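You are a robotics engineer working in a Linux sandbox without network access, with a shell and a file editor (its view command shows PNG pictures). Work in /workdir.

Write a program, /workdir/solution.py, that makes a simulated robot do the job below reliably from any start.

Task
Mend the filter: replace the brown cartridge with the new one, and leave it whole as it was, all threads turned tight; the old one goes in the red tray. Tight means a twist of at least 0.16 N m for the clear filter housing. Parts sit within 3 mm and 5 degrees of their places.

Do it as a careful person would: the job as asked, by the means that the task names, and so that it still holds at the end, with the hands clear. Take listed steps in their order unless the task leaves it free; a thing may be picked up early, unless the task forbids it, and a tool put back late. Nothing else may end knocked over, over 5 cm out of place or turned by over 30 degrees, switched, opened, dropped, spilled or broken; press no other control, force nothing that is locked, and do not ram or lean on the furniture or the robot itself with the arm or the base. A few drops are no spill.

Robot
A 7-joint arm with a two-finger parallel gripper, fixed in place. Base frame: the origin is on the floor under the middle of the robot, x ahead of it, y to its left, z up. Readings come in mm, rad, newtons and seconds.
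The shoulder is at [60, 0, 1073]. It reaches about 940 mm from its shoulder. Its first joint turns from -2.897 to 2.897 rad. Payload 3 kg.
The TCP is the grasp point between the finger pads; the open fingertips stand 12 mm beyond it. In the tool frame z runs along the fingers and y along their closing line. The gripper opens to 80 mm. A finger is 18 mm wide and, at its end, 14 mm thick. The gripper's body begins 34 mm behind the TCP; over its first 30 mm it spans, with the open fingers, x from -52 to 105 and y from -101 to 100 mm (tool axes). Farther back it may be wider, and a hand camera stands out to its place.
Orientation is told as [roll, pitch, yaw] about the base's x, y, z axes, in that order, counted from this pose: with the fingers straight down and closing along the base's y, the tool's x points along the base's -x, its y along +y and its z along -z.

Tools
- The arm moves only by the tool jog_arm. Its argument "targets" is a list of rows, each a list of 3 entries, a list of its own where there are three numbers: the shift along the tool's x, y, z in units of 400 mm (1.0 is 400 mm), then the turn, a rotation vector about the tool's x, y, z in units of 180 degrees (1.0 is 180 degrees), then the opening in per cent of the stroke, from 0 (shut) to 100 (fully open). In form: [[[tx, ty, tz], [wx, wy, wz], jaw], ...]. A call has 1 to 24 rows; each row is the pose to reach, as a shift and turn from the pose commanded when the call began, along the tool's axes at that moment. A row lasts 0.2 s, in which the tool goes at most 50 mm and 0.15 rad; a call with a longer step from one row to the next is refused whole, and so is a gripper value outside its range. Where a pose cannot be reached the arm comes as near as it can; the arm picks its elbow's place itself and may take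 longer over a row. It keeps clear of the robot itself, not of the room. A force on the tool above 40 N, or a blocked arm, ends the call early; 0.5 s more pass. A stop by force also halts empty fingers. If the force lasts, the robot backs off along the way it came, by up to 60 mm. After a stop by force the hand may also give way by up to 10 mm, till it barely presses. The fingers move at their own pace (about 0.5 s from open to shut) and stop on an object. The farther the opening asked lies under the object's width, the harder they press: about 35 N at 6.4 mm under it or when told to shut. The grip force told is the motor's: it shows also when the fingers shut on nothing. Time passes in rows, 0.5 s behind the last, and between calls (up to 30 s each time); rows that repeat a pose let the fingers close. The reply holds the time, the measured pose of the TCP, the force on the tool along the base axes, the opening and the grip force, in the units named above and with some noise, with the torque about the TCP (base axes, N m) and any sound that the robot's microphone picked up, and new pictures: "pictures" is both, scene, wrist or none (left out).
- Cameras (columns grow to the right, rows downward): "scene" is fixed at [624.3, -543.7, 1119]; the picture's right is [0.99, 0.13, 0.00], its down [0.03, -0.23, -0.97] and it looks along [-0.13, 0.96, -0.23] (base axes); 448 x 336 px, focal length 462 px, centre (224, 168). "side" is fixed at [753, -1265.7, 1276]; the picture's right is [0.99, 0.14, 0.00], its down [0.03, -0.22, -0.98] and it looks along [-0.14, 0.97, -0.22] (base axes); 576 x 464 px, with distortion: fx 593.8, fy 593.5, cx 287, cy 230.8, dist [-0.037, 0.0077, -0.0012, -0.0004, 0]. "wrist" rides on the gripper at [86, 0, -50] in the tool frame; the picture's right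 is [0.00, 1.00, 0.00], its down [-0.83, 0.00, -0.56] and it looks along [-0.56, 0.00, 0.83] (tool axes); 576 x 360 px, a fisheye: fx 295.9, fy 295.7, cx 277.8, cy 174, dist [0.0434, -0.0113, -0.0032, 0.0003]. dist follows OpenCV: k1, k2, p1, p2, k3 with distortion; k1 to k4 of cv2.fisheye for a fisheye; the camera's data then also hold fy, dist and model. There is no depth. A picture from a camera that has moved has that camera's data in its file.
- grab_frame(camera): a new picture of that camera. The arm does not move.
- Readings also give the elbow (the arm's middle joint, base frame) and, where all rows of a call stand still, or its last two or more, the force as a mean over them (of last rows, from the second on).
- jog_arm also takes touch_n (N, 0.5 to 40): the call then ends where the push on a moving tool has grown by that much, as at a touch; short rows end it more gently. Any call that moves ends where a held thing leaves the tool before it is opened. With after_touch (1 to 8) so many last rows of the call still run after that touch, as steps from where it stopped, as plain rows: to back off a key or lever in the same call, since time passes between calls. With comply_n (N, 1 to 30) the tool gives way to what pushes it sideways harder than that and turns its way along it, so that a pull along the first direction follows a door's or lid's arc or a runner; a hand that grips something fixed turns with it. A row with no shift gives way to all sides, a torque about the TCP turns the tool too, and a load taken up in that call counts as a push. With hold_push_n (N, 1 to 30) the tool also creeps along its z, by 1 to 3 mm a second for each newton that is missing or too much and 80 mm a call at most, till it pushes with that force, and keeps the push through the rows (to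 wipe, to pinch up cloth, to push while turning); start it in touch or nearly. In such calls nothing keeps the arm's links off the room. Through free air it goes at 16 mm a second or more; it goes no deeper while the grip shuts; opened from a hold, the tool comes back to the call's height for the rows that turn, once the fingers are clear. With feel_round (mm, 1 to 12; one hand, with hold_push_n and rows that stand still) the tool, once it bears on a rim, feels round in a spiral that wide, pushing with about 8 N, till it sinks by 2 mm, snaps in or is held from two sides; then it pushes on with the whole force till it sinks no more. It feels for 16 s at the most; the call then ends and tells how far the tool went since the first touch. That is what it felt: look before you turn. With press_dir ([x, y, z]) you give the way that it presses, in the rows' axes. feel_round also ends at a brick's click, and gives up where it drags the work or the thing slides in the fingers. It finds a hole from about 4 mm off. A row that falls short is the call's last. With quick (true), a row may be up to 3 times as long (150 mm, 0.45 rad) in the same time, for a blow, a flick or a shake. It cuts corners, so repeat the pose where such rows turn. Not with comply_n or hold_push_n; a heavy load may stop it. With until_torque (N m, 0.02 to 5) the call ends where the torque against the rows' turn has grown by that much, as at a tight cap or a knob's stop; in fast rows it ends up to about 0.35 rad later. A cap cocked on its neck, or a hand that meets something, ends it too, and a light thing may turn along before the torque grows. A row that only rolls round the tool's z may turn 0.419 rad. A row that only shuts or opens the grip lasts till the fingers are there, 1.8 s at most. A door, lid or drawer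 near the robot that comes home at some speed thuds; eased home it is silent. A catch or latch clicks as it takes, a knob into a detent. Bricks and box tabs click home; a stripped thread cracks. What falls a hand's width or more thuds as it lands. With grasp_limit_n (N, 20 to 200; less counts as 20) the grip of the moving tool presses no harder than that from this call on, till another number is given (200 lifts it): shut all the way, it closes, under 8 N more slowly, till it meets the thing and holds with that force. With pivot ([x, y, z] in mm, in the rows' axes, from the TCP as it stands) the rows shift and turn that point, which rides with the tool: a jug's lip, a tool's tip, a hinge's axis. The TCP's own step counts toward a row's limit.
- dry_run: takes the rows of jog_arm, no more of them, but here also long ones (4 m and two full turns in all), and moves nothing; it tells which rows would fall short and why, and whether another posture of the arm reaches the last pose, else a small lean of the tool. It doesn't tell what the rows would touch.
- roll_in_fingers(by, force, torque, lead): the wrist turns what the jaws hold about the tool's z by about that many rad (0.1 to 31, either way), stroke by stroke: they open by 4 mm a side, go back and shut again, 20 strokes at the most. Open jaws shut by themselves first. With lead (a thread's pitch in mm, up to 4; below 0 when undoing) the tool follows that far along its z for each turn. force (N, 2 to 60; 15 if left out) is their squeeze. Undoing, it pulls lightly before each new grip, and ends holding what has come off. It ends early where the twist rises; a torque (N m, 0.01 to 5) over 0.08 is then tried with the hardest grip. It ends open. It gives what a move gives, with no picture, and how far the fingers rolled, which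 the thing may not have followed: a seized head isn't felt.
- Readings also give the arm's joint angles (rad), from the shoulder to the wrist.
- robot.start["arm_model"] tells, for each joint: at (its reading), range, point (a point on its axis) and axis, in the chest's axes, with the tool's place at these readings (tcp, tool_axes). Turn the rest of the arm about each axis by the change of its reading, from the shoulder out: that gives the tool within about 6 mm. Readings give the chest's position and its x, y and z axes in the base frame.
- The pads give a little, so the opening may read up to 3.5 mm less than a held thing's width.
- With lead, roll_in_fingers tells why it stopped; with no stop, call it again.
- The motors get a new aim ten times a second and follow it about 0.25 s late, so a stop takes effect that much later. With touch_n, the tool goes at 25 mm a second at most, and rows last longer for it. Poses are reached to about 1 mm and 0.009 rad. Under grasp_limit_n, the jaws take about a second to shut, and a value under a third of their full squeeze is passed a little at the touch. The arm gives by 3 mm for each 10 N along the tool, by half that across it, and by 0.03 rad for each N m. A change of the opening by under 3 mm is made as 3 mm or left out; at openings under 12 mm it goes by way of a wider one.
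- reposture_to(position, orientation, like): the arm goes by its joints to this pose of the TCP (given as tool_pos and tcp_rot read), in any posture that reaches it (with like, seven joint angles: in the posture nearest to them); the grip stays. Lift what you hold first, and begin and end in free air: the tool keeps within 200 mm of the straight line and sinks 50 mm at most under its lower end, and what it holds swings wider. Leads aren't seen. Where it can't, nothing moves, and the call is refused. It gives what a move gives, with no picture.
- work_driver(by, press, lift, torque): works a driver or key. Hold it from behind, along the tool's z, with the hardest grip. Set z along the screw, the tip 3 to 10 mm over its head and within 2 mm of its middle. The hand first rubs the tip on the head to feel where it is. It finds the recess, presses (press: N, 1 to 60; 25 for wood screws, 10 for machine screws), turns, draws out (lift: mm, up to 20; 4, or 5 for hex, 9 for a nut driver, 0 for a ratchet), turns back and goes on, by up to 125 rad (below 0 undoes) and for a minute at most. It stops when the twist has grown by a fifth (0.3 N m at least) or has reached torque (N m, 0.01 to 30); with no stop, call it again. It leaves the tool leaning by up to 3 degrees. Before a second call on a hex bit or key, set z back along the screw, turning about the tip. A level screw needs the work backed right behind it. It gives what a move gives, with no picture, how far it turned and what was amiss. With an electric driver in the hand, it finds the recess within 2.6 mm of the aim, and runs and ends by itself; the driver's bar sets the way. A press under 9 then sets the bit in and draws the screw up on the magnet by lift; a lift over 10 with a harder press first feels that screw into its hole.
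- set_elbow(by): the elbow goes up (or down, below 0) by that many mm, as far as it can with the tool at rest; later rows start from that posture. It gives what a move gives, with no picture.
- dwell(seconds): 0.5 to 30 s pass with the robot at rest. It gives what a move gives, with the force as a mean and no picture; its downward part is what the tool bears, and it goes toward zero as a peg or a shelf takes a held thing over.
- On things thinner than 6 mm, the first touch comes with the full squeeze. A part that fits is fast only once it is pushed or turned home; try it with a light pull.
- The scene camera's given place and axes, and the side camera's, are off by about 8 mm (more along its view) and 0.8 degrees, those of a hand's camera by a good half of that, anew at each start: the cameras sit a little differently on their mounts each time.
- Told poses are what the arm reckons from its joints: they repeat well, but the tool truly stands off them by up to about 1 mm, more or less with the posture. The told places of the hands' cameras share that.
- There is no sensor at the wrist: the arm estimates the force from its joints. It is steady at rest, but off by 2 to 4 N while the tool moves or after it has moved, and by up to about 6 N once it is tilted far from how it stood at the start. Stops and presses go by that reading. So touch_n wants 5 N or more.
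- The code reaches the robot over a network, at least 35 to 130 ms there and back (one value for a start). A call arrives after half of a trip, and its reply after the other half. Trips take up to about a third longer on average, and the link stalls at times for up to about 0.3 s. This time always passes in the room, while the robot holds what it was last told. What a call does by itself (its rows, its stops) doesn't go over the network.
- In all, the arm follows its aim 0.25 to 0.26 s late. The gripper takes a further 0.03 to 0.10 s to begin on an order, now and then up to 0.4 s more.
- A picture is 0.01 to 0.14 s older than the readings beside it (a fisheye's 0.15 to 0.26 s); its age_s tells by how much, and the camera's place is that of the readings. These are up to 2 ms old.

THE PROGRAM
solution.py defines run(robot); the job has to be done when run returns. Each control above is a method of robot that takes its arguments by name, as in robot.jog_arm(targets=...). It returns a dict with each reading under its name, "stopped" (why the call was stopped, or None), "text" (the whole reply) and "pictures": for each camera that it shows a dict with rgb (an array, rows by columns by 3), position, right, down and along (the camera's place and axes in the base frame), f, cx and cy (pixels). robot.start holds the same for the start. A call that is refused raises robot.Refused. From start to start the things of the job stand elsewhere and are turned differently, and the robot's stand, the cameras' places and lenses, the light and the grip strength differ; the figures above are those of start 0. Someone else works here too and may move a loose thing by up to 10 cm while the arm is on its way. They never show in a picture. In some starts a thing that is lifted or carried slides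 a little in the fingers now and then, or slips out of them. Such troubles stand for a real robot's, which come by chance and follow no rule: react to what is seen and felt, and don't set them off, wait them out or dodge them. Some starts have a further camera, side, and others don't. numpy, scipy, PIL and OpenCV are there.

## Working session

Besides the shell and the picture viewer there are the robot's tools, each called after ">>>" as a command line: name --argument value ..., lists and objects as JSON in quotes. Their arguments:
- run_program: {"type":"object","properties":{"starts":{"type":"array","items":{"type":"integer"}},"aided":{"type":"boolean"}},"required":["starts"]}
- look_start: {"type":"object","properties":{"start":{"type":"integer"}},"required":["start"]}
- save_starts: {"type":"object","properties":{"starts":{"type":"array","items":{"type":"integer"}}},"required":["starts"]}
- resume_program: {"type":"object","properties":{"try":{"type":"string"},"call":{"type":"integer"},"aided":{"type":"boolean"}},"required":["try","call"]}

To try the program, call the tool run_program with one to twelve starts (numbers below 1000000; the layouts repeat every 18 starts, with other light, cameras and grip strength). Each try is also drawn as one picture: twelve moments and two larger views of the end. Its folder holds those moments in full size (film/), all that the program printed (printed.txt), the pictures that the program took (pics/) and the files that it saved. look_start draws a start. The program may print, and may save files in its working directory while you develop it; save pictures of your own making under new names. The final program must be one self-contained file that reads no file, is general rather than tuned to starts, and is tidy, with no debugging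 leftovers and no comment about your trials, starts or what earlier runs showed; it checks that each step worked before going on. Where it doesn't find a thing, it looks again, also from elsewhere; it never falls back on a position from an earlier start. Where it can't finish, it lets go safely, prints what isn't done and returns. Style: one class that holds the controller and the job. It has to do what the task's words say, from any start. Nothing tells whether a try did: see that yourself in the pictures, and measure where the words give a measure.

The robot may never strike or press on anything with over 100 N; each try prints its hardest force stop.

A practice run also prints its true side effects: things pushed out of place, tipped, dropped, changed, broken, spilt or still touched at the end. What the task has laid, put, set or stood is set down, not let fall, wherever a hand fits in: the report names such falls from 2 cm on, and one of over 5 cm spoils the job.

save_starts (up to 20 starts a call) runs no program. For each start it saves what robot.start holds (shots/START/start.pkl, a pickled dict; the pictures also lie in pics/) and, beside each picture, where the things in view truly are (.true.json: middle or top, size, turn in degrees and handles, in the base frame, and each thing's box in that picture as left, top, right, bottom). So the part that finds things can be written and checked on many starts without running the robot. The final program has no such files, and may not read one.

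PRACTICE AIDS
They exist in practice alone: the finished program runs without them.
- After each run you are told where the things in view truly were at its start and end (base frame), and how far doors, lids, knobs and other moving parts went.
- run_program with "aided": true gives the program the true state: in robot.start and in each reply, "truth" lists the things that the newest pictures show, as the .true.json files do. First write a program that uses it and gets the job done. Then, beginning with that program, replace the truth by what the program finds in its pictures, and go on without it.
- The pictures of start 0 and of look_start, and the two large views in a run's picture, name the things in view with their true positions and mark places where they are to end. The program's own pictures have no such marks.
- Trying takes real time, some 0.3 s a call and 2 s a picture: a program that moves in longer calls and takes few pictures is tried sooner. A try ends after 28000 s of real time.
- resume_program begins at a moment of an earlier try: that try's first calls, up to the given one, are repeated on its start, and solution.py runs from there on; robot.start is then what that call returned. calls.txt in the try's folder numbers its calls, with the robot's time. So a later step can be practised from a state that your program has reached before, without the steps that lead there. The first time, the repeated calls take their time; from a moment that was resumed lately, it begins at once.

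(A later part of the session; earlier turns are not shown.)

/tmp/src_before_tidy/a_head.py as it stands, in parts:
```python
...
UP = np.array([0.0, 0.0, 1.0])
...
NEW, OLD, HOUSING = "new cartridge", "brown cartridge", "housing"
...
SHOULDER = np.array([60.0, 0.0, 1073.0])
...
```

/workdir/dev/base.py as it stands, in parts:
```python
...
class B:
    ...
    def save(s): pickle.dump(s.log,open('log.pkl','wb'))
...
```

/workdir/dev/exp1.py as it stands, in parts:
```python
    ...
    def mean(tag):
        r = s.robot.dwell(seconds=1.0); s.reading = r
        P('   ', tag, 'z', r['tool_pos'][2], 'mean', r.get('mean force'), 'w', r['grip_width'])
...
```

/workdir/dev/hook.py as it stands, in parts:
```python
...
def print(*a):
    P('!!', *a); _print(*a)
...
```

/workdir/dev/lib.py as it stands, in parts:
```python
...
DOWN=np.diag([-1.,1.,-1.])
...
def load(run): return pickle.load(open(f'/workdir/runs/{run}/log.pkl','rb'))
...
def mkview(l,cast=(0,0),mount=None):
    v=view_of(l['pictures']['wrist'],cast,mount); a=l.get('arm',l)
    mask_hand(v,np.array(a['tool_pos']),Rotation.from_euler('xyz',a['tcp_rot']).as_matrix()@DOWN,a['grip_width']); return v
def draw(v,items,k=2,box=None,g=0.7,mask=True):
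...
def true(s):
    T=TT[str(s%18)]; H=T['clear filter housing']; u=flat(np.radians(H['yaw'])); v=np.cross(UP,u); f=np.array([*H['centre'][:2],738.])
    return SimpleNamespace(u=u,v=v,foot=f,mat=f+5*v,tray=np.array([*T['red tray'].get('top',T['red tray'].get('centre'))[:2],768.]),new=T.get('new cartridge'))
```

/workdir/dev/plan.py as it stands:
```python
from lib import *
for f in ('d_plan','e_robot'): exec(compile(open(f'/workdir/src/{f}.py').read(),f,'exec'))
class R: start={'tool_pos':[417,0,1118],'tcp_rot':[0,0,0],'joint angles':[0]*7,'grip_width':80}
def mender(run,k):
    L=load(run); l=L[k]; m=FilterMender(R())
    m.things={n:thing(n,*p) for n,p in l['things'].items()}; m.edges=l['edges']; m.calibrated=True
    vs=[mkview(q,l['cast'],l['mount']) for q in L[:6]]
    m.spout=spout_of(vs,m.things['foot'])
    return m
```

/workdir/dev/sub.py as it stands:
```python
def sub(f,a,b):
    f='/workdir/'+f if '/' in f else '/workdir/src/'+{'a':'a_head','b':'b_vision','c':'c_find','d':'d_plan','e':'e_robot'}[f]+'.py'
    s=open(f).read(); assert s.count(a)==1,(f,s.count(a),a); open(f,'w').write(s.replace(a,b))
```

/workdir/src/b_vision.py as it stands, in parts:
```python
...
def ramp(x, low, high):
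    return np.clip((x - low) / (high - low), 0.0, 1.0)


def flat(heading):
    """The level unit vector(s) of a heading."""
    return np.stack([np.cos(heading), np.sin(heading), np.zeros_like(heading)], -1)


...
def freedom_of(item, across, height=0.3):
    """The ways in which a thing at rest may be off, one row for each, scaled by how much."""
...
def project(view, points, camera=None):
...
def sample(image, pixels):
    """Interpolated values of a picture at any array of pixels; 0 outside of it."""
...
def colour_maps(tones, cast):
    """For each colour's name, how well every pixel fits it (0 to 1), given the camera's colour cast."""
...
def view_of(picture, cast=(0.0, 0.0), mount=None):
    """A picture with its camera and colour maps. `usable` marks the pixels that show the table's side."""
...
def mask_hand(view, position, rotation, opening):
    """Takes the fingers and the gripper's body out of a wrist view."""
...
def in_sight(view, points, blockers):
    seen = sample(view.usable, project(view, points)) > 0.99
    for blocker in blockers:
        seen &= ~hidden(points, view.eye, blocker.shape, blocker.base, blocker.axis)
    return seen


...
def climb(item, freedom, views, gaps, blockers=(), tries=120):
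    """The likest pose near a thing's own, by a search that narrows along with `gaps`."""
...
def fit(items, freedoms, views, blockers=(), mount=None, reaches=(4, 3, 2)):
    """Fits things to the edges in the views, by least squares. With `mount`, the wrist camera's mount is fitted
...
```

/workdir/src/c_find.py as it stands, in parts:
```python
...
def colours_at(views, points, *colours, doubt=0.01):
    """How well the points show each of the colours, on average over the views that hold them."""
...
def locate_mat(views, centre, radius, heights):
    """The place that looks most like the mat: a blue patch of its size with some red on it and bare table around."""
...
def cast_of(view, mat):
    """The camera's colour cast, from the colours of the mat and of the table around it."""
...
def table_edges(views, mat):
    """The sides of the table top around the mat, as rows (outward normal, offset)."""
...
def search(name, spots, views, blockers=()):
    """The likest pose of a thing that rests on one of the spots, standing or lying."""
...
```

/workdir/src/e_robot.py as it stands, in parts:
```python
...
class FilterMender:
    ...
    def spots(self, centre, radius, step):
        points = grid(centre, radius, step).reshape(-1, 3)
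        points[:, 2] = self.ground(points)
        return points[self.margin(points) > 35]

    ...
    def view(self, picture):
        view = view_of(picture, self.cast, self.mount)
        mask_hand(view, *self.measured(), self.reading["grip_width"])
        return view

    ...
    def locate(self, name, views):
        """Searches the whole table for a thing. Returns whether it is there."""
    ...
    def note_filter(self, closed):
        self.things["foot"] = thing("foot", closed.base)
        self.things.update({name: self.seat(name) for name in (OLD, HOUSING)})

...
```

View /workdir/runs/046_start238/film.png

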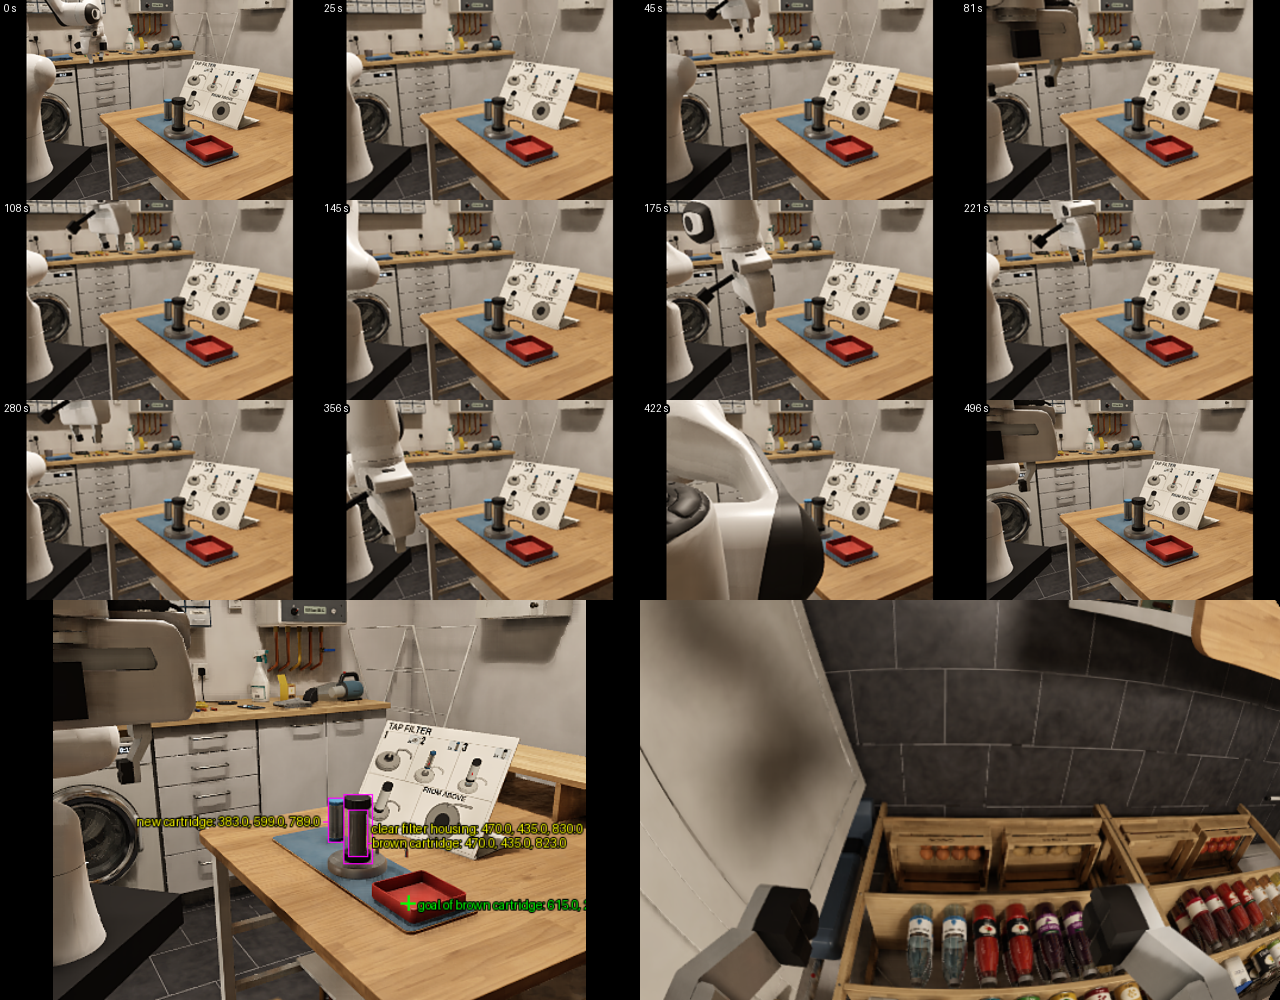

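```bash
cd /workdir/dev && python3 - <<'E'
from lib import *
ims=[]
for run in ('046_start238','023_start8','045_start220','046_start242'):
    a=cv2.imread(f'/workdir/runs/{run}/pics/000_wrist.png'); L=load(run)
    b=np.asarray(L[1]['pictures']['wrist']['rgb'])[:,:,::-1]; c=np.asarray(L[5]['pictures']['wrist']['rgb'])[:,:,::-1] if run!='046_start238' else np.asarray(L[6]['pictures']['wrist']['rgb'])[:,:,::-1]
    print(run,a.mean(),np.median(a),np.percentile(a.mean(2),[10,25,75,90,99]))
    ims.append(np.hstack([a,b,c]))
cv2.imwrite('m.png',np.vstack(ims))
E
cat ../runs/046_start238/pics/004_wrist.json
```

```text
046_start238 176.93016653806583 188.0 [ 68.   114.   253.33 255.   255.  ]
023_start8 156.49025045010288 169.0 [ 41.33  76.   230.67 246.33 255.  ]
045_start220 116.14709522890946 119.0 [ 32.33  57.67 158.33 179.   218.33]
046_start242 103.89400237911522 99.0 [ 24.33  44.33 162.67 180.33 239.  ]
{"position": [463.7, 227.6, 1175.3], "right": [-0.9581, 0.2866, 0.0], "down": [0.2478, 0.8285, 0.5021], "along": [0.1438, 0.481, -0.8648], "f": 295.9, "cx": 277.8, "cy": 174.0, "fy": 295.7, "dist": [0.0434, -0.0113, -0.0032, 0.0003], "model": "fisheye", "age_s": 0.197}
```

View /workdir/dev/m.png

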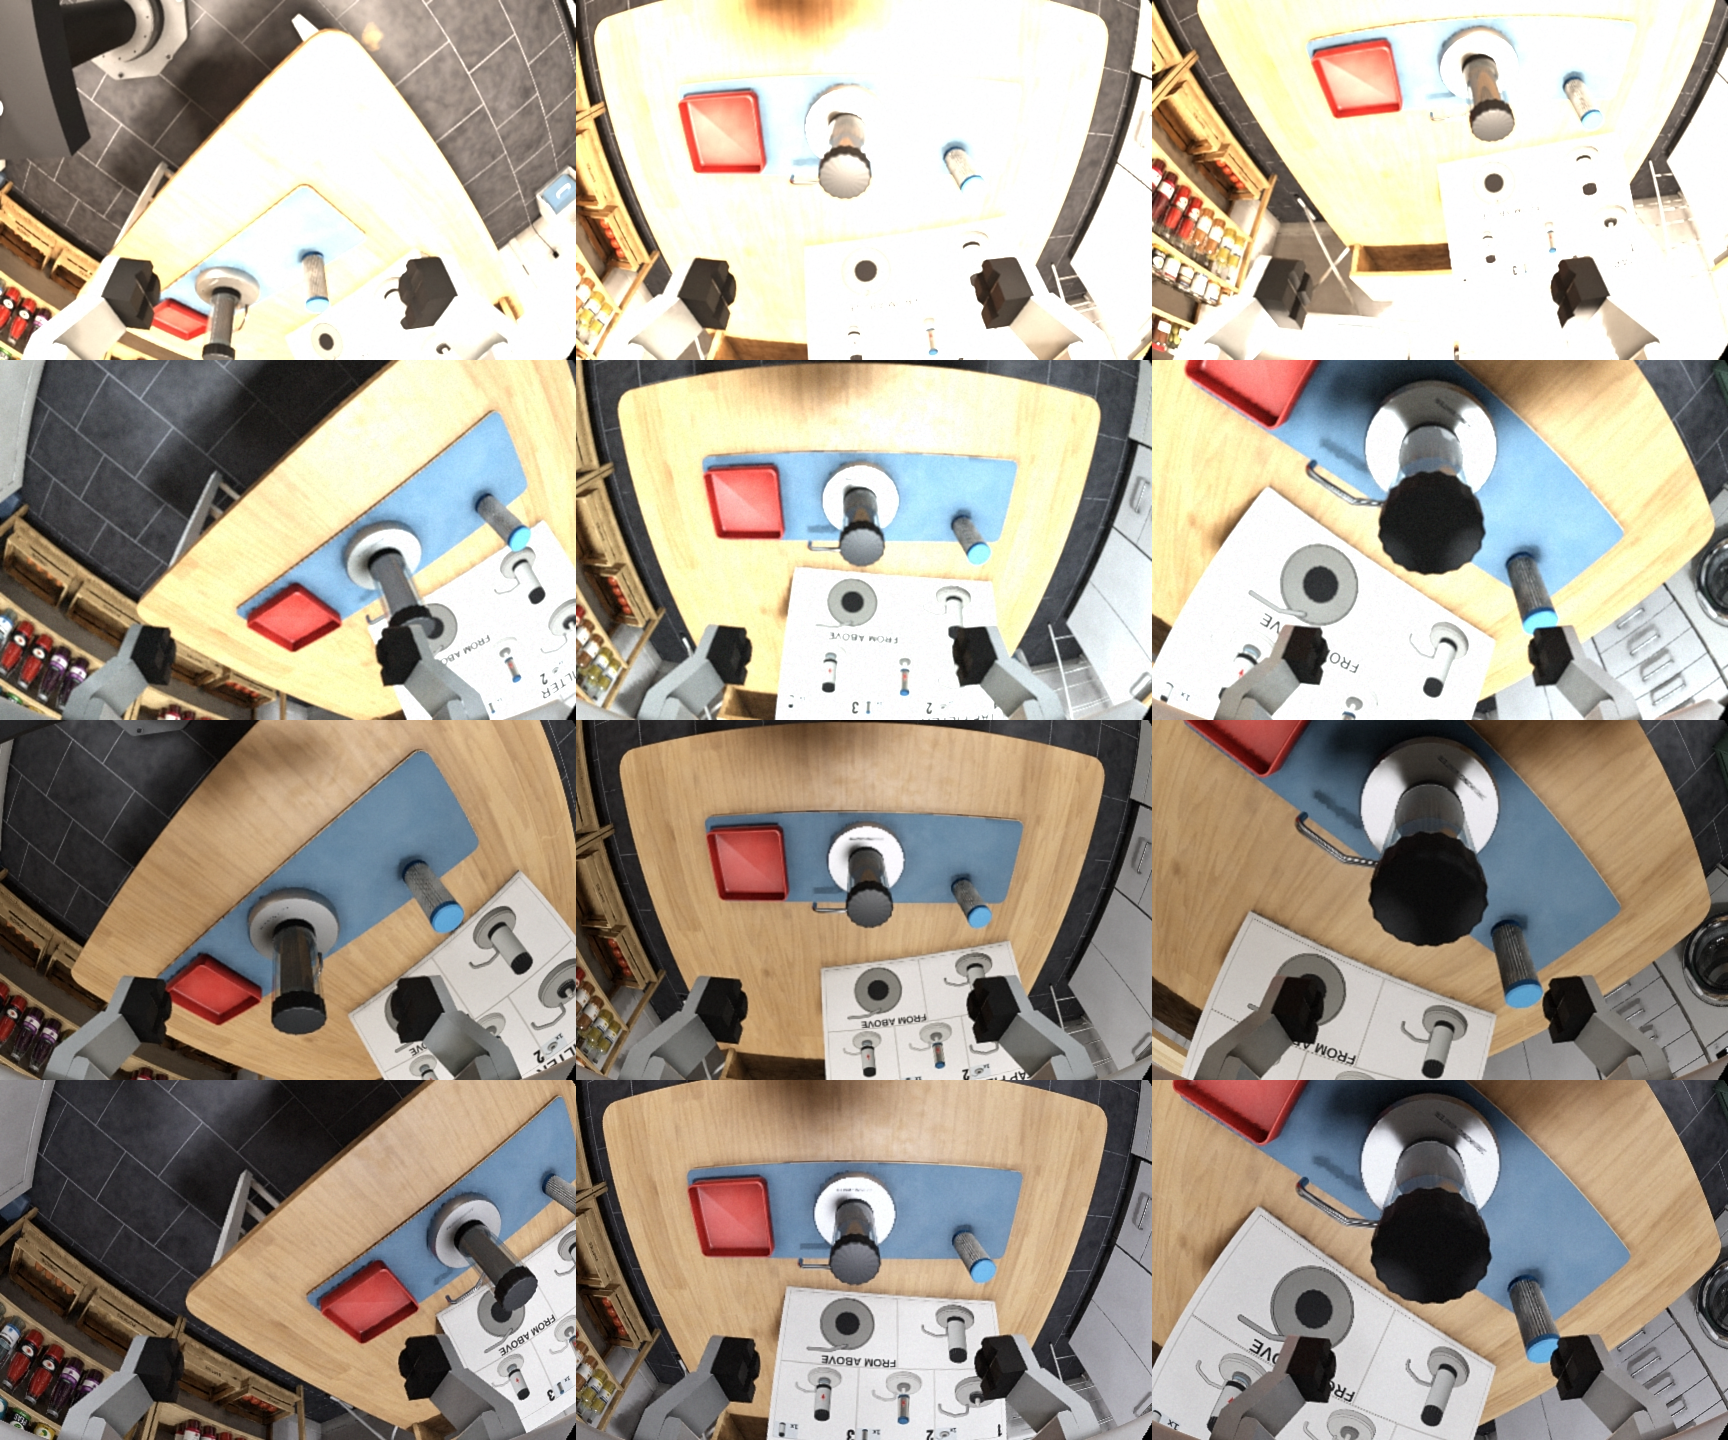

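>>> save_starts --starts '[1000,1001,1002,1003,1004,1005,1006,1007,1008,1009,1010,1011,1012,1013,1014,1015,1016,1017,1018,1019]'

```text
shots/1000: start.pkl, pics/000_scene.true.json, pics/000_wrist.true.json, pics/000_side.true.json
shots/1001: start.pkl, pics/000_scene.true.json, pics/000_wrist.true.json, pics/000_side.true.json
shots/1002: start.pkl, pics/000_scene.true.json, pics/000_wrist.true.json, pics/000_side.true.json
shots/1003: start.pkl, pics/000_scene.true.json, pics/000_wrist.true.json, pics/000_side.true.json
shots/1004: start.pkl, pics/000_scene.true.json, pics/000_wrist.true.json, pics/000_side.true.json
shots/1005: start.pkl, pics/000_scene.true.json, pics/000_wrist.true.json, pics/000_side.true.json
shots/1006: start.pkl, pics/000_scene.true.json, pics/000_wrist.true.json, pics/000_side.true.json
shots/1007: start.pkl, pics/000_scene.true.json, pics/000_wrist.true.json, pics/000_side.true.json
shots/1008: start.pkl, pics/000_scene.true.json, pics/000_wrist.true.json, pics/000_side.true.json
shots/1009: start.pkl, pics/000_scene.true.json, pics/000_wrist.true.json, pics/000_side.true.json
shots/1010: start.pkl, pics/000_scene.true.json, pics/000_wrist.true.json, pics/000_side.true.json
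shots/1011: start.pkl, pics/000_scene.true.json, pics/000_wrist.true.json, pics/000_side.true.json
shots/1012: start.pkl, pics/000_scene.true.json, pics/000_wrist.true.json, pics/000_side.true.json
shots/1013: start.pkl, pics/000_scene.true.json, pics/000_wrist.true.json, pics/000_side.true.json
shots/1014: start.pkl, pics/000_scene.true.json, pics/000_wrist.true.json, pics/000_side.true.json
shots/1015: start.pkl, pics/000_scene.true.json, pics/000_wrist.true.json, pics/000_side.true.json
shots/1016: start.pkl, pics/000_scene.true.json, pics/000_wrist.true.json, pics/000_side.true.json
shots/1017: start.pkl, pics/000_scene.true.json, pics/000_wrist.true.json, pics/000_side.true.json
shots/1018: start.pkl, pics/000_scene.true.json, pics/000_wrist.true.json, pics/000_side.true.json
shots/1019: start.pkl, pics/000_scene.true.json, pics/000_wrist.true.json, pics/000_side.true.json
```

>>> save_starts --starts '[1020,1021,1022,1023,1024,1025,1026,1027,1028,1029,1030,1031,1032,1033,1034,1035,1036,1037,1038,1039]'

```text
shots/1020: start.pkl, pics/000_scene.true.json, pics/000_wrist.true.json, pics/000_side.true.json
shots/1021: start.pkl, pics/000_scene.true.json, pics/000_wrist.true.json, pics/000_side.true.json
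shots/1022: start.pkl, pics/000_scene.true.json, pics/000_wrist.true.json, pics/000_side.true.json
shots/1023: start.pkl, pics/000_scene.true.json, pics/000_wrist.true.json, pics/000_side.true.json
shots/1024: start.pkl, pics/000_scene.true.json, pics/000_wrist.true.json, pics/000_side.true.json
shots/1025: start.pkl, pics/000_scene.true.json, pics/000_wrist.true.json, pics/000_side.true.json
shots/1026: start.pkl, pics/000_scene.true.json, pics/000_wrist.true.json, pics/000_side.true.json
shots/1027: start.pkl, pics/000_scene.true.json, pics/000_wrist.true.json, pics/000_side.true.json
shots/1028: start.pkl, pics/000_scene.true.json, pics/000_wrist.true.json, pics/000_side.true.json
shots/1029: start.pkl, pics/000_scene.true.json, pics/000_wrist.true.json, pics/000_side.true.json
shots/1030: start.pkl, pics/000_scene.true.json, pics/000_wrist.true.json, pics/000_side.true.json
shots/1031: start.pkl, pics/000_scene.true.json, pics/000_wrist.true.json, pics/000_side.true.json
shots/1032: start.pkl, pics/000_scene.true.json, pics/000_wrist.true.json, pics/000_side.true.json
shots/1033: start.pkl, pics/000_scene.true.json, pics/000_wrist.true.json, pics/000_side.true.json
shots/1034: start.pkl, pics/000_scene.true.json, pics/000_wrist.true.json, pics/000_side.true.json
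shots/1035: start.pkl, pics/000_scene.true.json, pics/000_wrist.true.json, pics/000_side.true.json
shots/1036: start.pkl, pics/000_scene.true.json, pics/000_wrist.true.json, pics/000_side.true.json
shots/1037: start.pkl, pics/000_scene.true.json, pics/000_wrist.true.json, pics/000_side.true.json
shots/1038: start.pkl, pics/000_scene.true.json, pics/000_wrist.true.json, pics/000_side.true.json
shots/1039: start.pkl, pics/000_scene.true.json, pics/000_wrist.true.json, pics/000_side.true.json
```

>>> save_starts --starts '[1040,1041,1042,1043,1044,1045,1046,1047,1048,1049,1050,1051,1052,1053,1054,1055,1056,1057,1058,1059]'

```text
shots/1040: start.pkl, pics/000_scene.true.json, pics/000_wrist.true.json, pics/000_side.true.json
shots/1041: start.pkl, pics/000_scene.true.json, pics/000_wrist.true.json, pics/000_side.true.json
shots/1042: start.pkl, pics/000_scene.true.json, pics/000_wrist.true.json, pics/000_side.true.json
shots/1043: start.pkl, pics/000_scene.true.json, pics/000_wrist.true.json, pics/000_side.true.json
shots/1044: start.pkl, pics/000_scene.true.json, pics/000_wrist.true.json, pics/000_side.true.json
shots/1045: start.pkl, pics/000_scene.true.json, pics/000_wrist.true.json, pics/000_side.true.json
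shots/1046: start.pkl, pics/000_scene.true.json, pics/000_wrist.true.json, pics/000_side.true.json
shots/1047: start.pkl, pics/000_scene.true.json, pics/000_wrist.true.json, pics/000_side.true.json
shots/1048: start.pkl, pics/000_scene.true.json, pics/000_wrist.true.json, pics/000_side.true.json
shots/1049: start.pkl, pics/000_scene.true.json, pics/000_wrist.true.json, pics/000_side.true.json
shots/1050: start.pkl, pics/000_scene.true.json, pics/000_wrist.true.json, pics/000_side.true.json
shots/1051: start.pkl, pics/000_scene.true.json, pics/000_wrist.true.json, pics/000_side.true.json
shots/1052: start.pkl, pics/000_scene.true.json, pics/000_wrist.true.json, pics/000_side.true.json
shots/1053: start.pkl, pics/000_scene.true.json, pics/000_wrist.true.json, pics/000_side.true.json
shots/1054: start.pkl, pics/000_scene.true.json, pics/000_wrist.true.json, pics/000_side.true.json
shots/1055: start.pkl, pics/000_scene.true.json, pics/000_wrist.true.json, pics/000_side.true.json
shots/1056: start.pkl, pics/000_scene.true.json, pics/000_wrist.true.json, pics/000_side.true.json
shots/1057: start.pkl, pics/000_scene.true.json, pics/000_wrist.true.json, pics/000_side.true.json
shots/1058: start.pkl, pics/000_scene.true.json, pics/000_wrist.true.json, pics/000_side.true.json
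shots/1059: start.pkl, pics/000_scene.true.json, pics/000_wrist.true.json, pics/000_side.true.json
```

>>> save_starts --starts '[1060,1061,1062,1063,1064,1065,1066,1067,1068,1069,1070,1071,1072,1073,1074,1075,1076,1077,1078,1079]'

```text
shots/1060: start.pkl, pics/000_scene.true.json, pics/000_wrist.true.json, pics/000_side.true.json
shots/1061: start.pkl, pics/000_scene.true.json, pics/000_wrist.true.json, pics/000_side.true.json
shots/1062: start.pkl, pics/000_scene.true.json, pics/000_wrist.true.json, pics/000_side.true.json
shots/1063: start.pkl, pics/000_scene.true.json, pics/000_wrist.true.json, pics/000_side.true.json
shots/1064: start.pkl, pics/000_scene.true.json, pics/000_wrist.true.json, pics/000_side.true.json
shots/1065: start.pkl, pics/000_scene.true.json, pics/000_wrist.true.json, pics/000_side.true.json
shots/1066: start.pkl, pics/000_scene.true.json, pics/000_wrist.true.json, pics/000_side.true.json
shots/1067: start.pkl, pics/000_scene.true.json, pics/000_wrist.true.json, pics/000_side.true.json
shots/1068: start.pkl, pics/000_scene.true.json, pics/000_wrist.true.json, pics/000_side.true.json
shots/1069: start.pkl, pics/000_scene.true.json, pics/000_wrist.true.json, pics/000_side.true.json
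shots/1070: start.pkl, pics/000_scene.true.json, pics/000_wrist.true.json, pics/000_side.true.json
shots/1071: start.pkl, pics/000_scene.true.json, pics/000_wrist.true.json, pics/000_side.true.json
shots/1072: start.pkl, pics/000_scene.true.json, pics/000_wrist.true.json, pics/000_side.true.json
shots/1073: start.pkl, pics/000_scene.true.json, pics/000_wrist.true.json, pics/000_side.true.json
shots/1074: start.pkl, pics/000_scene.true.json, pics/000_wrist.true.json, pics/000_side.true.json
shots/1075: start.pkl, pics/000_scene.true.json, pics/000_wrist.true.json, pics/000_side.true.json
shots/1076: start.pkl, pics/000_scene.true.json, pics/000_wrist.true.json, pics/000_side.true.json
shots/1077: start.pkl, pics/000_scene.true.json, pics/000_wrist.true.json, pics/000_side.true.json
shots/1078: start.pkl, pics/000_scene.true.json, pics/000_wrist.true.json, pics/000_side.true.json
shots/1079: start.pkl, pics/000_scene.true.json, pics/000_wrist.true.json, pics/000_side.true.json
```

>>> save_starts --starts '[1080,1081,1082,1083,1084,1085,1086,1087,1088,1089,1090,1091,1092,1093,1094,1095,1096,1097,1098,1099]'

```text
shots/1080: start.pkl, pics/000_scene.true.json, pics/000_wrist.true.json, pics/000_side.true.json
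shots/1081: start.pkl, pics/000_scene.true.json, pics/000_wrist.true.json, pics/000_side.true.json
shots/1082: start.pkl, pics/000_scene.true.json, pics/000_wrist.true.json, pics/000_side.true.json
shots/1083: start.pkl, pics/000_scene.true.json, pics/000_wrist.true.json, pics/000_side.true.json
shots/1084: start.pkl, pics/000_scene.true.json, pics/000_wrist.true.json, pics/000_side.true.json
shots/1085: start.pkl, pics/000_scene.true.json, pics/000_wrist.true.json, pics/000_side.true.json
shots/1086: start.pkl, pics/000_scene.true.json, pics/000_wrist.true.json, pics/000_side.true.json
shots/1087: start.pkl, pics/000_scene.true.json, pics/000_wrist.true.json, pics/000_side.true.json
shots/1088: start.pkl, pics/000_scene.true.json, pics/000_wrist.true.json, pics/000_side.true.json
shots/1089: start.pkl, pics/000_scene.true.json, pics/000_wrist.true.json, pics/000_side.true.json
shots/1090: start.pkl, pics/000_scene.true.json, pics/000_wrist.true.json, pics/000_side.true.json
shots/1091: start.pkl, pics/000_scene.true.json, pics/000_wrist.true.json, pics/000_side.true.json
shots/1092: start.pkl, pics/000_scene.true.json, pics/000_wrist.true.json, pics/000_side.true.json
shots/1093: start.pkl, pics/000_scene.true.json, pics/000_wrist.true.json, pics/000_side.true.json
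shots/1094: start.pkl, pics/000_scene.true.json, pics/000_wrist.true.json, pics/000_side.true.json
shots/1095: start.pkl, pics/000_scene.true.json, pics/000_wrist.true.json, pics/000_side.true.json
shots/1096: start.pkl, pics/000_scene.true.json, pics/000_wrist.true.json, pics/000_side.true.json
shots/1097: start.pkl, pics/000_scene.true.json, pics/000_wrist.true.json, pics/000_side.true.json
shots/1098: start.pkl, pics/000_scene.true.json, pics/000_wrist.true.json, pics/000_side.true.json
shots/1099: start.pkl, pics/000_scene.true.json, pics/000_wrist.true.json, pics/000_side.true.json
```

```bash
cd /workdir/dev && cat > expo2.py <<'E'
from lib import *
out=[]
for d in glob.glob('/workdir/shots/*/start.pkl'):
    s=int(d.split('/')[3]); S=pickle.load(open(d,'rb')); T=true(s); row=[s]
    pts=np.array([T.mat+a*T.u+b*T.v for a in np.arange(-270,271,20) for b in (-70,70)])
    wood=np.array([T.mat+a*T.u-b*T.v-8*UP for a in np.arange(-270,271,20) for b in (110,150)])
    for cam in ('wrist','scene','side'):
        if cam not in S['pictures']: row+=[np.nan,np.nan]; continue
        v=view_of(S['pictures'][cam])
        for P in (pts,wood):
            px=project(v,P); ok=sample(v.usable,px)>.99
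            row.append(np.median(sample(v.rgb,px)[ok].mean(1)) if ok.sum()>3 else np.nan)
    im=np.asarray(S['pictures']['wrist']['rgb']).mean(2); row+=[np.median(im),(im>250).mean()*100]
    out.append(row)
X=np.array(out); X=X[np.argsort(-np.nan_to_num(X[:,1]))]
print('start  wrist mat/wood  scene mat/wood  side mat/wood  med sat'); print(X[:14].round()); print(X[-8:].round()); print(len(X),np.nanpercentile(X[:,1:],[0,2,50,98,100],axis=0).round())
E
python3 expo2.py
```

```text
start  wrist mat/wood  scene mat/wood  side mat/wood  med sat
[[ 238.  241.  246.   81.  148.  116.  165.  190.   32.]
 [   8.  189.  235.  113.  153.   93.  137.  178.    9.]
 [1075.  175.  210.  138.  177.  168.  195.  156.    5.]
 [1054.  165.  219.  124.  160.  132.  175.  145.    6.]
 [1004.  159.  196.  105.  159.   71.  156.  162.    1.]
 [1059.  153.  197.  124.  178.  117.  166.  174.    5.]
 [1068.  152.  192.  129.  151.  120.  155.  116.    5.]
 [1064.  150.  197.  126.  177.  122.  170.  113.    0.]
 [1043.  147.  195.   98.  157.  122.  156.  127.    3.]
 [1052.  145.  189.  100.  140.  123.  176.   98.    0.]
 [1025.  145.  185.  157.  176.  124.  167.   91.    0.]
 [  29.  145.  183.  115.  160.  135.  183.  120.    2.]
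 [1097.  142.  184.  123.  161.  128.  163.  114.    1.]
 [   9.  141.  181.  122.  149.  119.  148.  105.    1.]]
[[1098.   86.  125.  108.  124.   93.  138.   62.    0.]
 [1041.   85.  123.   87.  120.   93.  118.   93.    0.]
 [1022.   85.  126.   77.  119.   94.  122.  100.    0.]
 [1061.   83.  118.   91.  138.   91.  117.   84.    0.]
 [1067.   80.  113.   96.  135.  110.  150.   48.    0.]
 [1000.   77.  113.   87.  117.   96.  145.   72.    0.]
 [  10.   70.  143.  113.  162.  106.  163.   60.    0.]
 [1032.   67.  126.   95.  135.  113.  131.   47.    0.]]
137 [[ 67. 113.  72. 108.  71. 107.  47.   0.]
 [ 79. 120.  80. 117.  82. 118.  52.   0.]
 [117. 160. 107. 148. 112. 155.  93.   0.]
 [168. 212. 148. 177. 145. 195. 165.   7.]
 [241. 246. 158. 191. 186. 230. 190.  32.]]
```

```bash
cd /workdir/dev && cat > matsc.py <<'E'
from lib import *
from multiprocessing import Pool
def one(s):
    S=pickle.load(open(f'/workdir/shots/{s}/start.pkl','rb')); T=true(s); vs={}
    for n,p in S['pictures'].items():
        vs[n]=view_of(p)
        if n=='wrist': mask_hand(vs[n],np.array(S['tool_pos']),Rotation.from_euler('xyz',S['tcp_rot']).as_matrix()@DOWN,80)
    r=[]
    for views in (list(vs.values()),[v for n,v in vs.items() if n!='wrist']):
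        m=locate_mat(views,SHOULDER,1100,np.arange(500,1000,25)); d=m.base-T.mat
        r+=[m.score,np.hypot(*d[:2]),d[2],np.degrees(np.arccos(min(abs(m.axis@T.u),1)))]
    return [s,len(vs),*r]
if __name__=='__main__':
    ss=sorted(int(x) for x in os.listdir('/workdir/shots'))
    with Pool(2) as P: X=np.array(P.map(one,ss))
    np.save('matsc.npy',X)
    print(X[np.argsort(X[:,2])][:10]); print(X[np.argsort(-X[:,3])][:6]); print(np.percentile(X,[0,5,50,95,100],axis=0)); print((X[:,1]==2).sum(),len(X))
    L=load('046_start238')
    for k in range(3,40,8):
        m=locate_mat([mkview(l) for l in L[k:k+5]],SHOULDER,1100,np.arange(500,1000,25)); print(k,m.base,m.score)
    m=locate_mat([mkview(l) for l in L[:3]],np.array([480,460,725.]),600,725+np.arange(-140,141,14)); print(m.base,m.axis,m.score)
E
time OMP_NUM_THREADS=1 python3 matsc.py
```

```text
[[ 238.      3.      0.21   22.42  -13.      0.      0.29   25.38  -13.      0.  ]
 [1075.      3.      0.27   17.15   12.      0.      0.26   17.15   12.      0.  ]
 [1004.      3.      0.28   21.21   12.      0.      0.23   15.81   12.      0.  ]
 [1015.      3.      0.31   13.61   12.      0.      0.25   33.57   12.      0.  ]
 [1095.      3.      0.32   13.26  -13.      0.      0.25   25.67  -13.      0.  ]
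 [   5.      3.      0.33   15.53  -13.      0.      0.26   15.53   12.      0.  ]
 [   0.      3.      0.33   27.52   12.      0.      0.28   53.49   37.      0.  ]
 [1029.      3.      0.33   55.55   37.      0.      0.32   26.5    12.      0.  ]
 [1038.      3.      0.33   15.47  -13.      0.      0.29   35.47  -13.      0.  ]
 [1084.      3.      0.33   39.07   12.      0.      0.27   39.07   12.      0.  ]]
[[1034.      3.      0.36   56.51   12.      0.      0.32   56.51   12.      0.  ]
 [1029.      3.      0.33   55.55   37.      0.      0.32   26.5    12.      0.  ]
 [1008.      3.      0.35   40.69  -13.      0.      0.32   25.67   12.      0.  ]
 [  27.      3.      0.38   39.66  -13.      0.      0.32   39.66  -13.      0.  ]
 [1053.      3.      0.39   39.66  -13.      0.      0.35   39.66  -13.      0.  ]
 [1084.      3.      0.33   39.07   12.      0.      0.27   39.07   12.      0.  ]]
[[   0.      3.      0.21    4.56  -38.      0.      0.23    4.56  -38.      0.  ]
 [   6.8     3.      0.33    5.53  -13.      0.      0.27    6.33  -13.      0.  ]
 [1031.      3.      0.4    14.54  -13.      0.      0.35   17.2   -13.      0.  ]
 [1092.2     3.      0.49   35.51   12.      0.      0.48   46.28   37.      0.  ]
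 [1099.      3.      0.53   56.51   37.      0.      0.5    75.04   62.      0.  ]]
0 137
3 [1060. -960.  525.] 0.13311514
11 [1020. -740.  850.] 0.1346759
19 [1080. -940.  525.] 0.12825257
27 [1080. -940.  525.] 0.13050161
35 [1080. -940.  525.] 0.12420853
[780. 200. 655.] [-0.79  0.61  0.  ] 0.044915367
real	3m20.165s
user	6m6.910s
sys	0m1.945s
```

```bash
cd /workdir/dev && python3 - <<'E'
from sub import sub
sub('b','''    """For each colour's name, how well every pixel fits it (0 to 1), given the camera's colour cast."""
''','''    """For each colour's name, how well every pixel fits it (0 to 1), given the camera's colour cast. A pixel that is
    burnt out may be of any light colour."""
''')
sub('b','''    return {
        "red": red,
        "blue": ramp(warm, -0.08, -0.22),
        "wood": ramp(warm, 0.1, 0.25) * (1 - red) * ramp(light, 0.1, 0.2),
''','''    burnt = 0.6 * ramp(np.exp(tones[..., 0]), 245, 258)
    return {
        "red": red,
        "blue": np.maximum(ramp(warm, -0.08, -0.22), burnt * ramp(warm, 0.08, 0.03)),
        "wood": np.maximum(ramp(warm, 0.1, 0.25) * (1 - red) * ramp(light, 0.1, 0.2), burnt * ramp(warm, -0.08, -0.03)),
''')
E
cat > b238.py <<'E'
from plan import *
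L=load('046_start238'); T=true(238)
views=[mkview(l) for l in L[:3]]
mat=locate_mat(views,np.array([480,460,725.]),600,725+np.arange(-140,141,14)); print(mat.base,mat.axis,mat.score,T.mat)
cast=cast_of(views[1],mat); print(cast)
for v in views: v.colours=colour_maps(v.tones,cast)
mat = climb(mat, freedom_of(mat, 12, 10), views, (16, 12, 8, 6, 5)); print(mat.base,mat.axis,mat.score)
(mat,), _ = fit([mat], [freedom_of(mat, 12, 20)], views, reaches=(14, 10, 7, 5)); print(mat.base,mat.axis,mat.score)
m=FilterMender(R()); m.things={'mat':mat}; m.edges=table_edges(views,mat)
print(m.locate('leaflet',views),m.things.get('leaflet') and (m.things['leaflet'].base,m.things['leaflet'].score))
closed = search("closed filter", m.spots(mat.base, 400, 10), views); print(closed.base,closed.score,T.foot)
m.note_filter(closed)
for n in ('tray',NEW): print(n,m.locate(n,views),m.things.get(n) and (m.things[n].base,m.things[n].axis,m.things[n].score))
it=[i for i in m.things.values()]
cv2.imwrite('m.png',np.vstack([np.hstack([draw(v,it,1,g=2.5,mask=False) for v in views]),np.hstack([np.uint8(255*np.dstack([v.colours['blue'],v.colours['wood'],v.colours['black']])) for v in views])]))
E
python3 b238.py
```

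```text
[500. 420. 725.] [-0.71  0.71  0.  ] 0.17161845 [473.54 438.54 738.  ]
[-0.07 -0.04]
[476.72 431.36 729.08] [-0.71  0.7   0.  ] 0.09725218689824561
[477.99 430.64 728.89] [-0.7   0.71  0.  ] 0.09725218689824561
True (array([613.47, 764.91, 853.64]), np.float64(0.6454642796946731))
[466.92 431.53 729.03] 0.4527394492555354 [470. 435. 738.]
tray False None
new cartridge False None
```

View /workdir/dev/m.png

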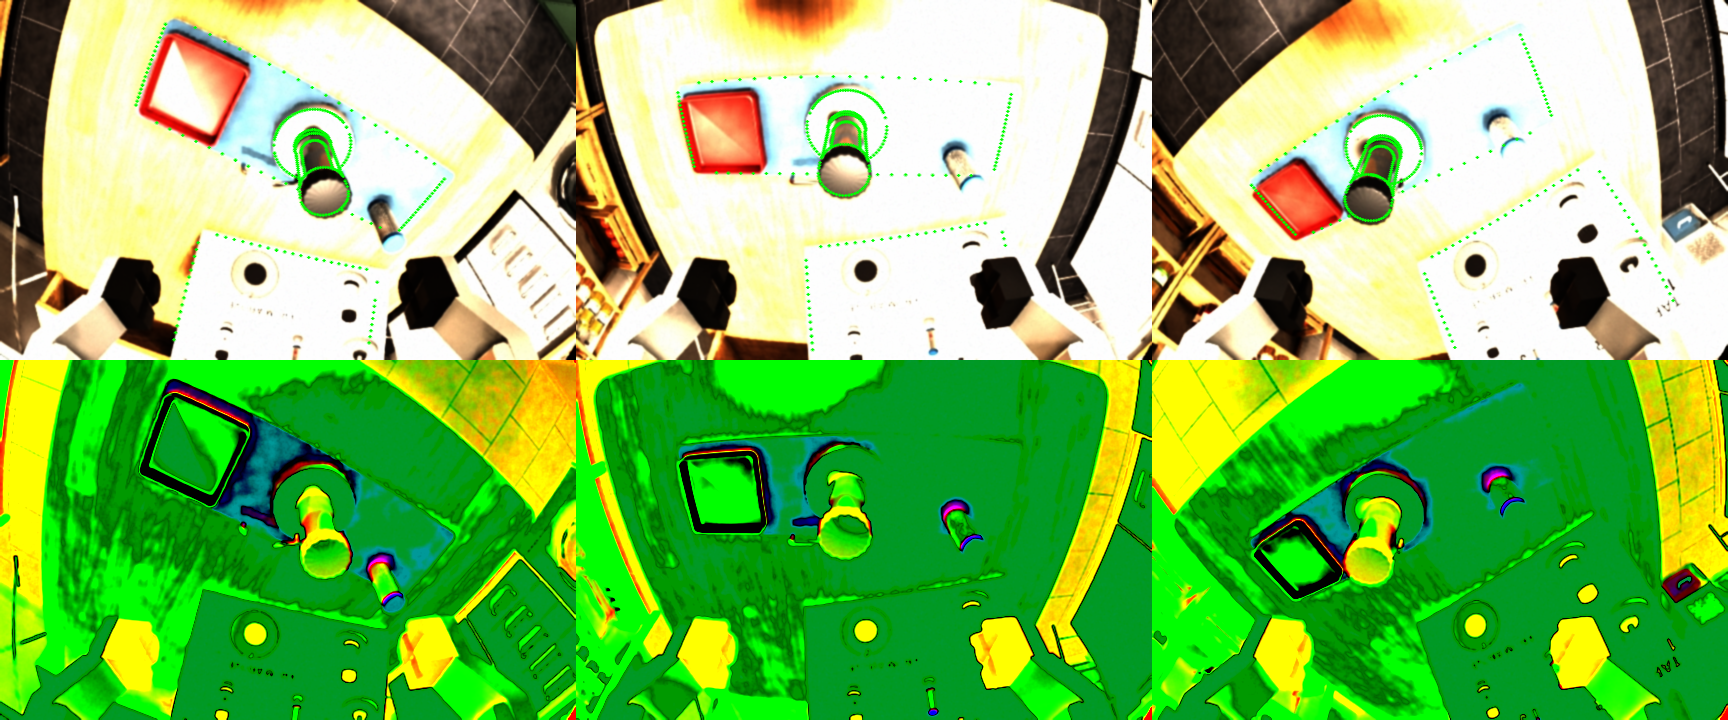

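```bash
cd /workdir/dev && python3 - <<'E'
from lib import *
for run in ('046_start238','023_start8','045_start220'):
    L=load(run); T=true(int(run.split('start')[1])); print(run)
    for l in L[:3]:
        v=mkview(l)
        P=np.array([T.mat+a*T.u+b*T.v for a,b in ((-250,-60),(-150,-60),(100,-60),(100,60),(-250,-120),(0,-120),(200,-120))]+[T.tray-20*UP,T.tray+60*T.u,T.foot+161*UP,np.array(T.new['centre'])+51*UP,np.array(T.new['centre'])])
        print(' '.join('%3d,%3d,%3d |'%tuple(x) for x in sample(v.rgb,project(v,P))), '%.2f'%(v.rgb.min(2)>240).mean())
X=[]
for d in sorted(glob.glob('/workdir/runs/04[56]_start*/log.pkl'))+['/workdir/runs/023_start8/log.pkl','/workdir/runs/024_start17/log.pkl']:
    L=load(d.split('/')[3]); print(d.split('/')[3],'%.2f'%max((np.asarray(l['pictures']['wrist']['rgb']).min(2)>240).mean() for l in L),end='; ')
E
```

```text
046_start238
251,254,254 | 254,254,254 | 237,254,254 | 240,254,254 | 254,254,246 | 254,254,254 | 254,254,200 | 254,254,252 | 245, 88, 69 | 206,190,175 | 238,254,254 | 230,203,173 | 0.37
254,254,254 | 254,254,254 | 254,254,253 | 253,254,254 | 254,254,254 | 254,254,254 | 253,253,253 | 254,235,200 | 251, 90, 71 | 224,207,188 | 254,254,254 | 254,254,237 | 0.57
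254,254,254 | 254,254,254 | 248,254,254 | 164,151,138 | 253,253,254 | 254,254,250 | 253,254,238 | 254,188,153 | 243,101, 76 | 158,145,132 | 254,254,254 | 171,202,217 | 0.44
023_start8
177,231,253 | 168,223,252 | 163,211,249 | 170,220,254 | 252,253,206 | 254,254,231 | 253,242,188 | 251,226,222 | 190,136,152 | 150,158,162 | 164,253,253 | 114,118,120 | 0.16
170,224,252 | 174,229,254 | 168,218,254 | 172,223,254 | 254,254,216 | 254,254,239 | 254,254,204 | 251,162,152 | 252,167,133 | 154,163,169 | 174,253,253 | 147,151,150 | 0.16
169,222,254 | 172,226,254 | 166,215,254 |  84, 92,100 | 254,254,237 | 253,245,194 | 254,254,190 | 253,136,123 | 245,140,111 | 115,121,126 | 194,253,254 | 150,153,148 | 0.15
045_start220
104,132,155 | 107,136,160 | 100,124,145 |  99,125,146 | 198,162,119 | 201,171,138 | 205,171,136 | 223,152,149 | 138, 30, 24 |  83, 82, 84 | 102,174,219 |  83, 84, 80 | 0.01
104,133,156 | 110,140,163 | 100,125,147 | 100,126,147 | 207,174,131 | 206,177,146 | 195,160,120 | 210,108,102 | 150, 44, 35 |  88, 88, 89 | 107,174,217 |  93, 90, 85 | 0.01
114,145,169 | 116,147,172 | 104,128,151 |  55, 57, 61 | 227,192,153 | 202,168,130 | 203,166,120 | 214, 87, 78 | 170, 67, 50 |  68, 69, 71 | 127,189,231 | 103,104,103 | 0.00
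045_start212 0.03; 045_start220 0.02; 045_start222 0.01; 045_start225 0.03; 045_start229 0.12; 045_start230 0.02; 045_start232 0.02; 045_start233 0.02; 045_start234 0.03; 045_start235 0.00; 045_start236 0.03; 045_start237 0.06; 046_start238 0.64; 046_start239 0.03; 046_start240 0.14; 046_start241 0.01; 046_start242 0.07; 046_start243 0.00; 046_start244 0.01; 046_start245 0.01; 046_start246 0.02; 046_start247 0.01; 046_start248 0.06; 046_start249 0.03; 023_start8 0.28; 024_start17 0.02; 
```

```bash
cd /workdir/dev && cp /tmp/src_before_tidy/b_vision.py /tmp/b_old.py && python3 - <<'E'
from sub import sub
sub('b','''def colour_maps(tones, cast):
    """For each colour's name, how well every pixel fits it (0 to 1), given the camera's colour cast. A pixel that is
    burnt out may be of any light colour."""
    warm, green = tones[..., 1] - cast[0], tones[..., 2] - cast[1]
    light = np.exp(tones[..., 0] - np.percentile(tones[::4, ::4, 0], 75))
''','''def colour_maps(view, cast):
    """For each colour's name, how well every pixel fits it (0 to 1), given the camera's colour cast. A channel that
    is burnt out leaves the colour in doubt."""
    warm, green = view.tones[..., 1] - cast[0], view.tones[..., 2] - cast[1]
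    light = np.exp(view.tones[..., 0] - np.percentile(view.tones[::4, ::4, 0], 75))
''')
sub('b','''    burnt = 0.6 * ramp(np.exp(tones[..., 0]), 245, 258)
    return {
        "red": red,
        "blue": np.maximum(ramp(warm, -0.08, -0.22), burnt * ramp(warm, 0.08, 0.03)),
        "wood": np.maximum(ramp(warm, 0.1, 0.25) * (1 - red) * ramp(light, 0.1, 0.2), burnt * ramp(warm, -0.08, -0.03)),
''','''    burnt = ramp(view.rgb, 246, 252)
    return {
        "burnt": burnt.min(-1),
        "red": red,
        "blue": np.maximum(ramp(warm, -0.08, -0.22), 0.6 * burnt[..., 2]),
        "wood": np.maximum(ramp(warm, 0.1, 0.25) * ramp(light, 0.1, 0.2), 0.6 * burnt[..., 0]) * (1 - red),
''')
sub('b','view.colours = colour_maps(view.tones, cast)','view.colours = colour_maps(view, cast)')
sub('e','view.colours = colour_maps(view.tones, self.cast)','view.colours = colour_maps(view, self.cast)')
sub('b','''            counts *= in_sight(view, points, blockers) * (sample(view.usable, outer) > 0.99)
''','''            counts *= in_sight(view, points, blockers) * (sample(view.usable, outer) > 0.99)
            counts *= 1 - sample(view.colours["burnt"], inner) * sample(view.colours["burnt"], outer)
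''')
sub('c','''        gap, colour, height = shape.width / 12, shape.colour, shape.height + np.sin(shape.lean) * shape.width / 2
        ways = [(height, axis) for axis in flat(np.arange(36) * np.pi / 18)]
    else:
        gap, colour = 7.0, shape[1].colour if name in (NEW, OLD) else "clear"
''','''        gap, colour, probes = shape.width / 12, shape.colour, (0.0, 0.45 * shape.length)
        height = shape.height + np.sin(shape.lean) * shape.width / 2
        ways = [(height, axis) for axis in flat(np.arange(36) * np.pi / 18)]
    else:
        gap, colour, probes = 7.0, shape[1].colour if name in (NEW, OLD) else "clear", (0.0,)
''')
sub('c','''    likely = colours_at(views, middles, colour)[0] > 0.3
''','''    likely = np.any([colours_at(views, middles + probe * axes, colour)[0] > 0.3 for probe in probes], 0)
''')
E
sed -i 's/colour_maps(v.tones,cast)/colour_maps(v,cast)/' b238.py; time python3 b238.py
```

```text
[500. 420. 725.] [-0.71  0.71  0.  ] 0.17883585 [473.54 438.54 738.  ]
[-0.07 -0.04]
[496.78 416.05 704.99] [-0.71  0.7   0.  ] 0.1678995122686637
[501.03 419.87 714.05] [-0.7   0.71  0.  ] 0.1678995122686637
True (array([676.33, 797.91, 838.31]), np.float64(0.7580079149680112))
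[476.92 432.45 714.27] 0.44291438686935064 [470. 435. 738.]
tray True (array([634.43, 290.22, 744.15]), array([0.71, 0.71, 0.  ]), np.float64(0.6902696112314108))
new cartridge False None
real	0m13.582s
user	0m14.007s
sys	0m0.236s
```

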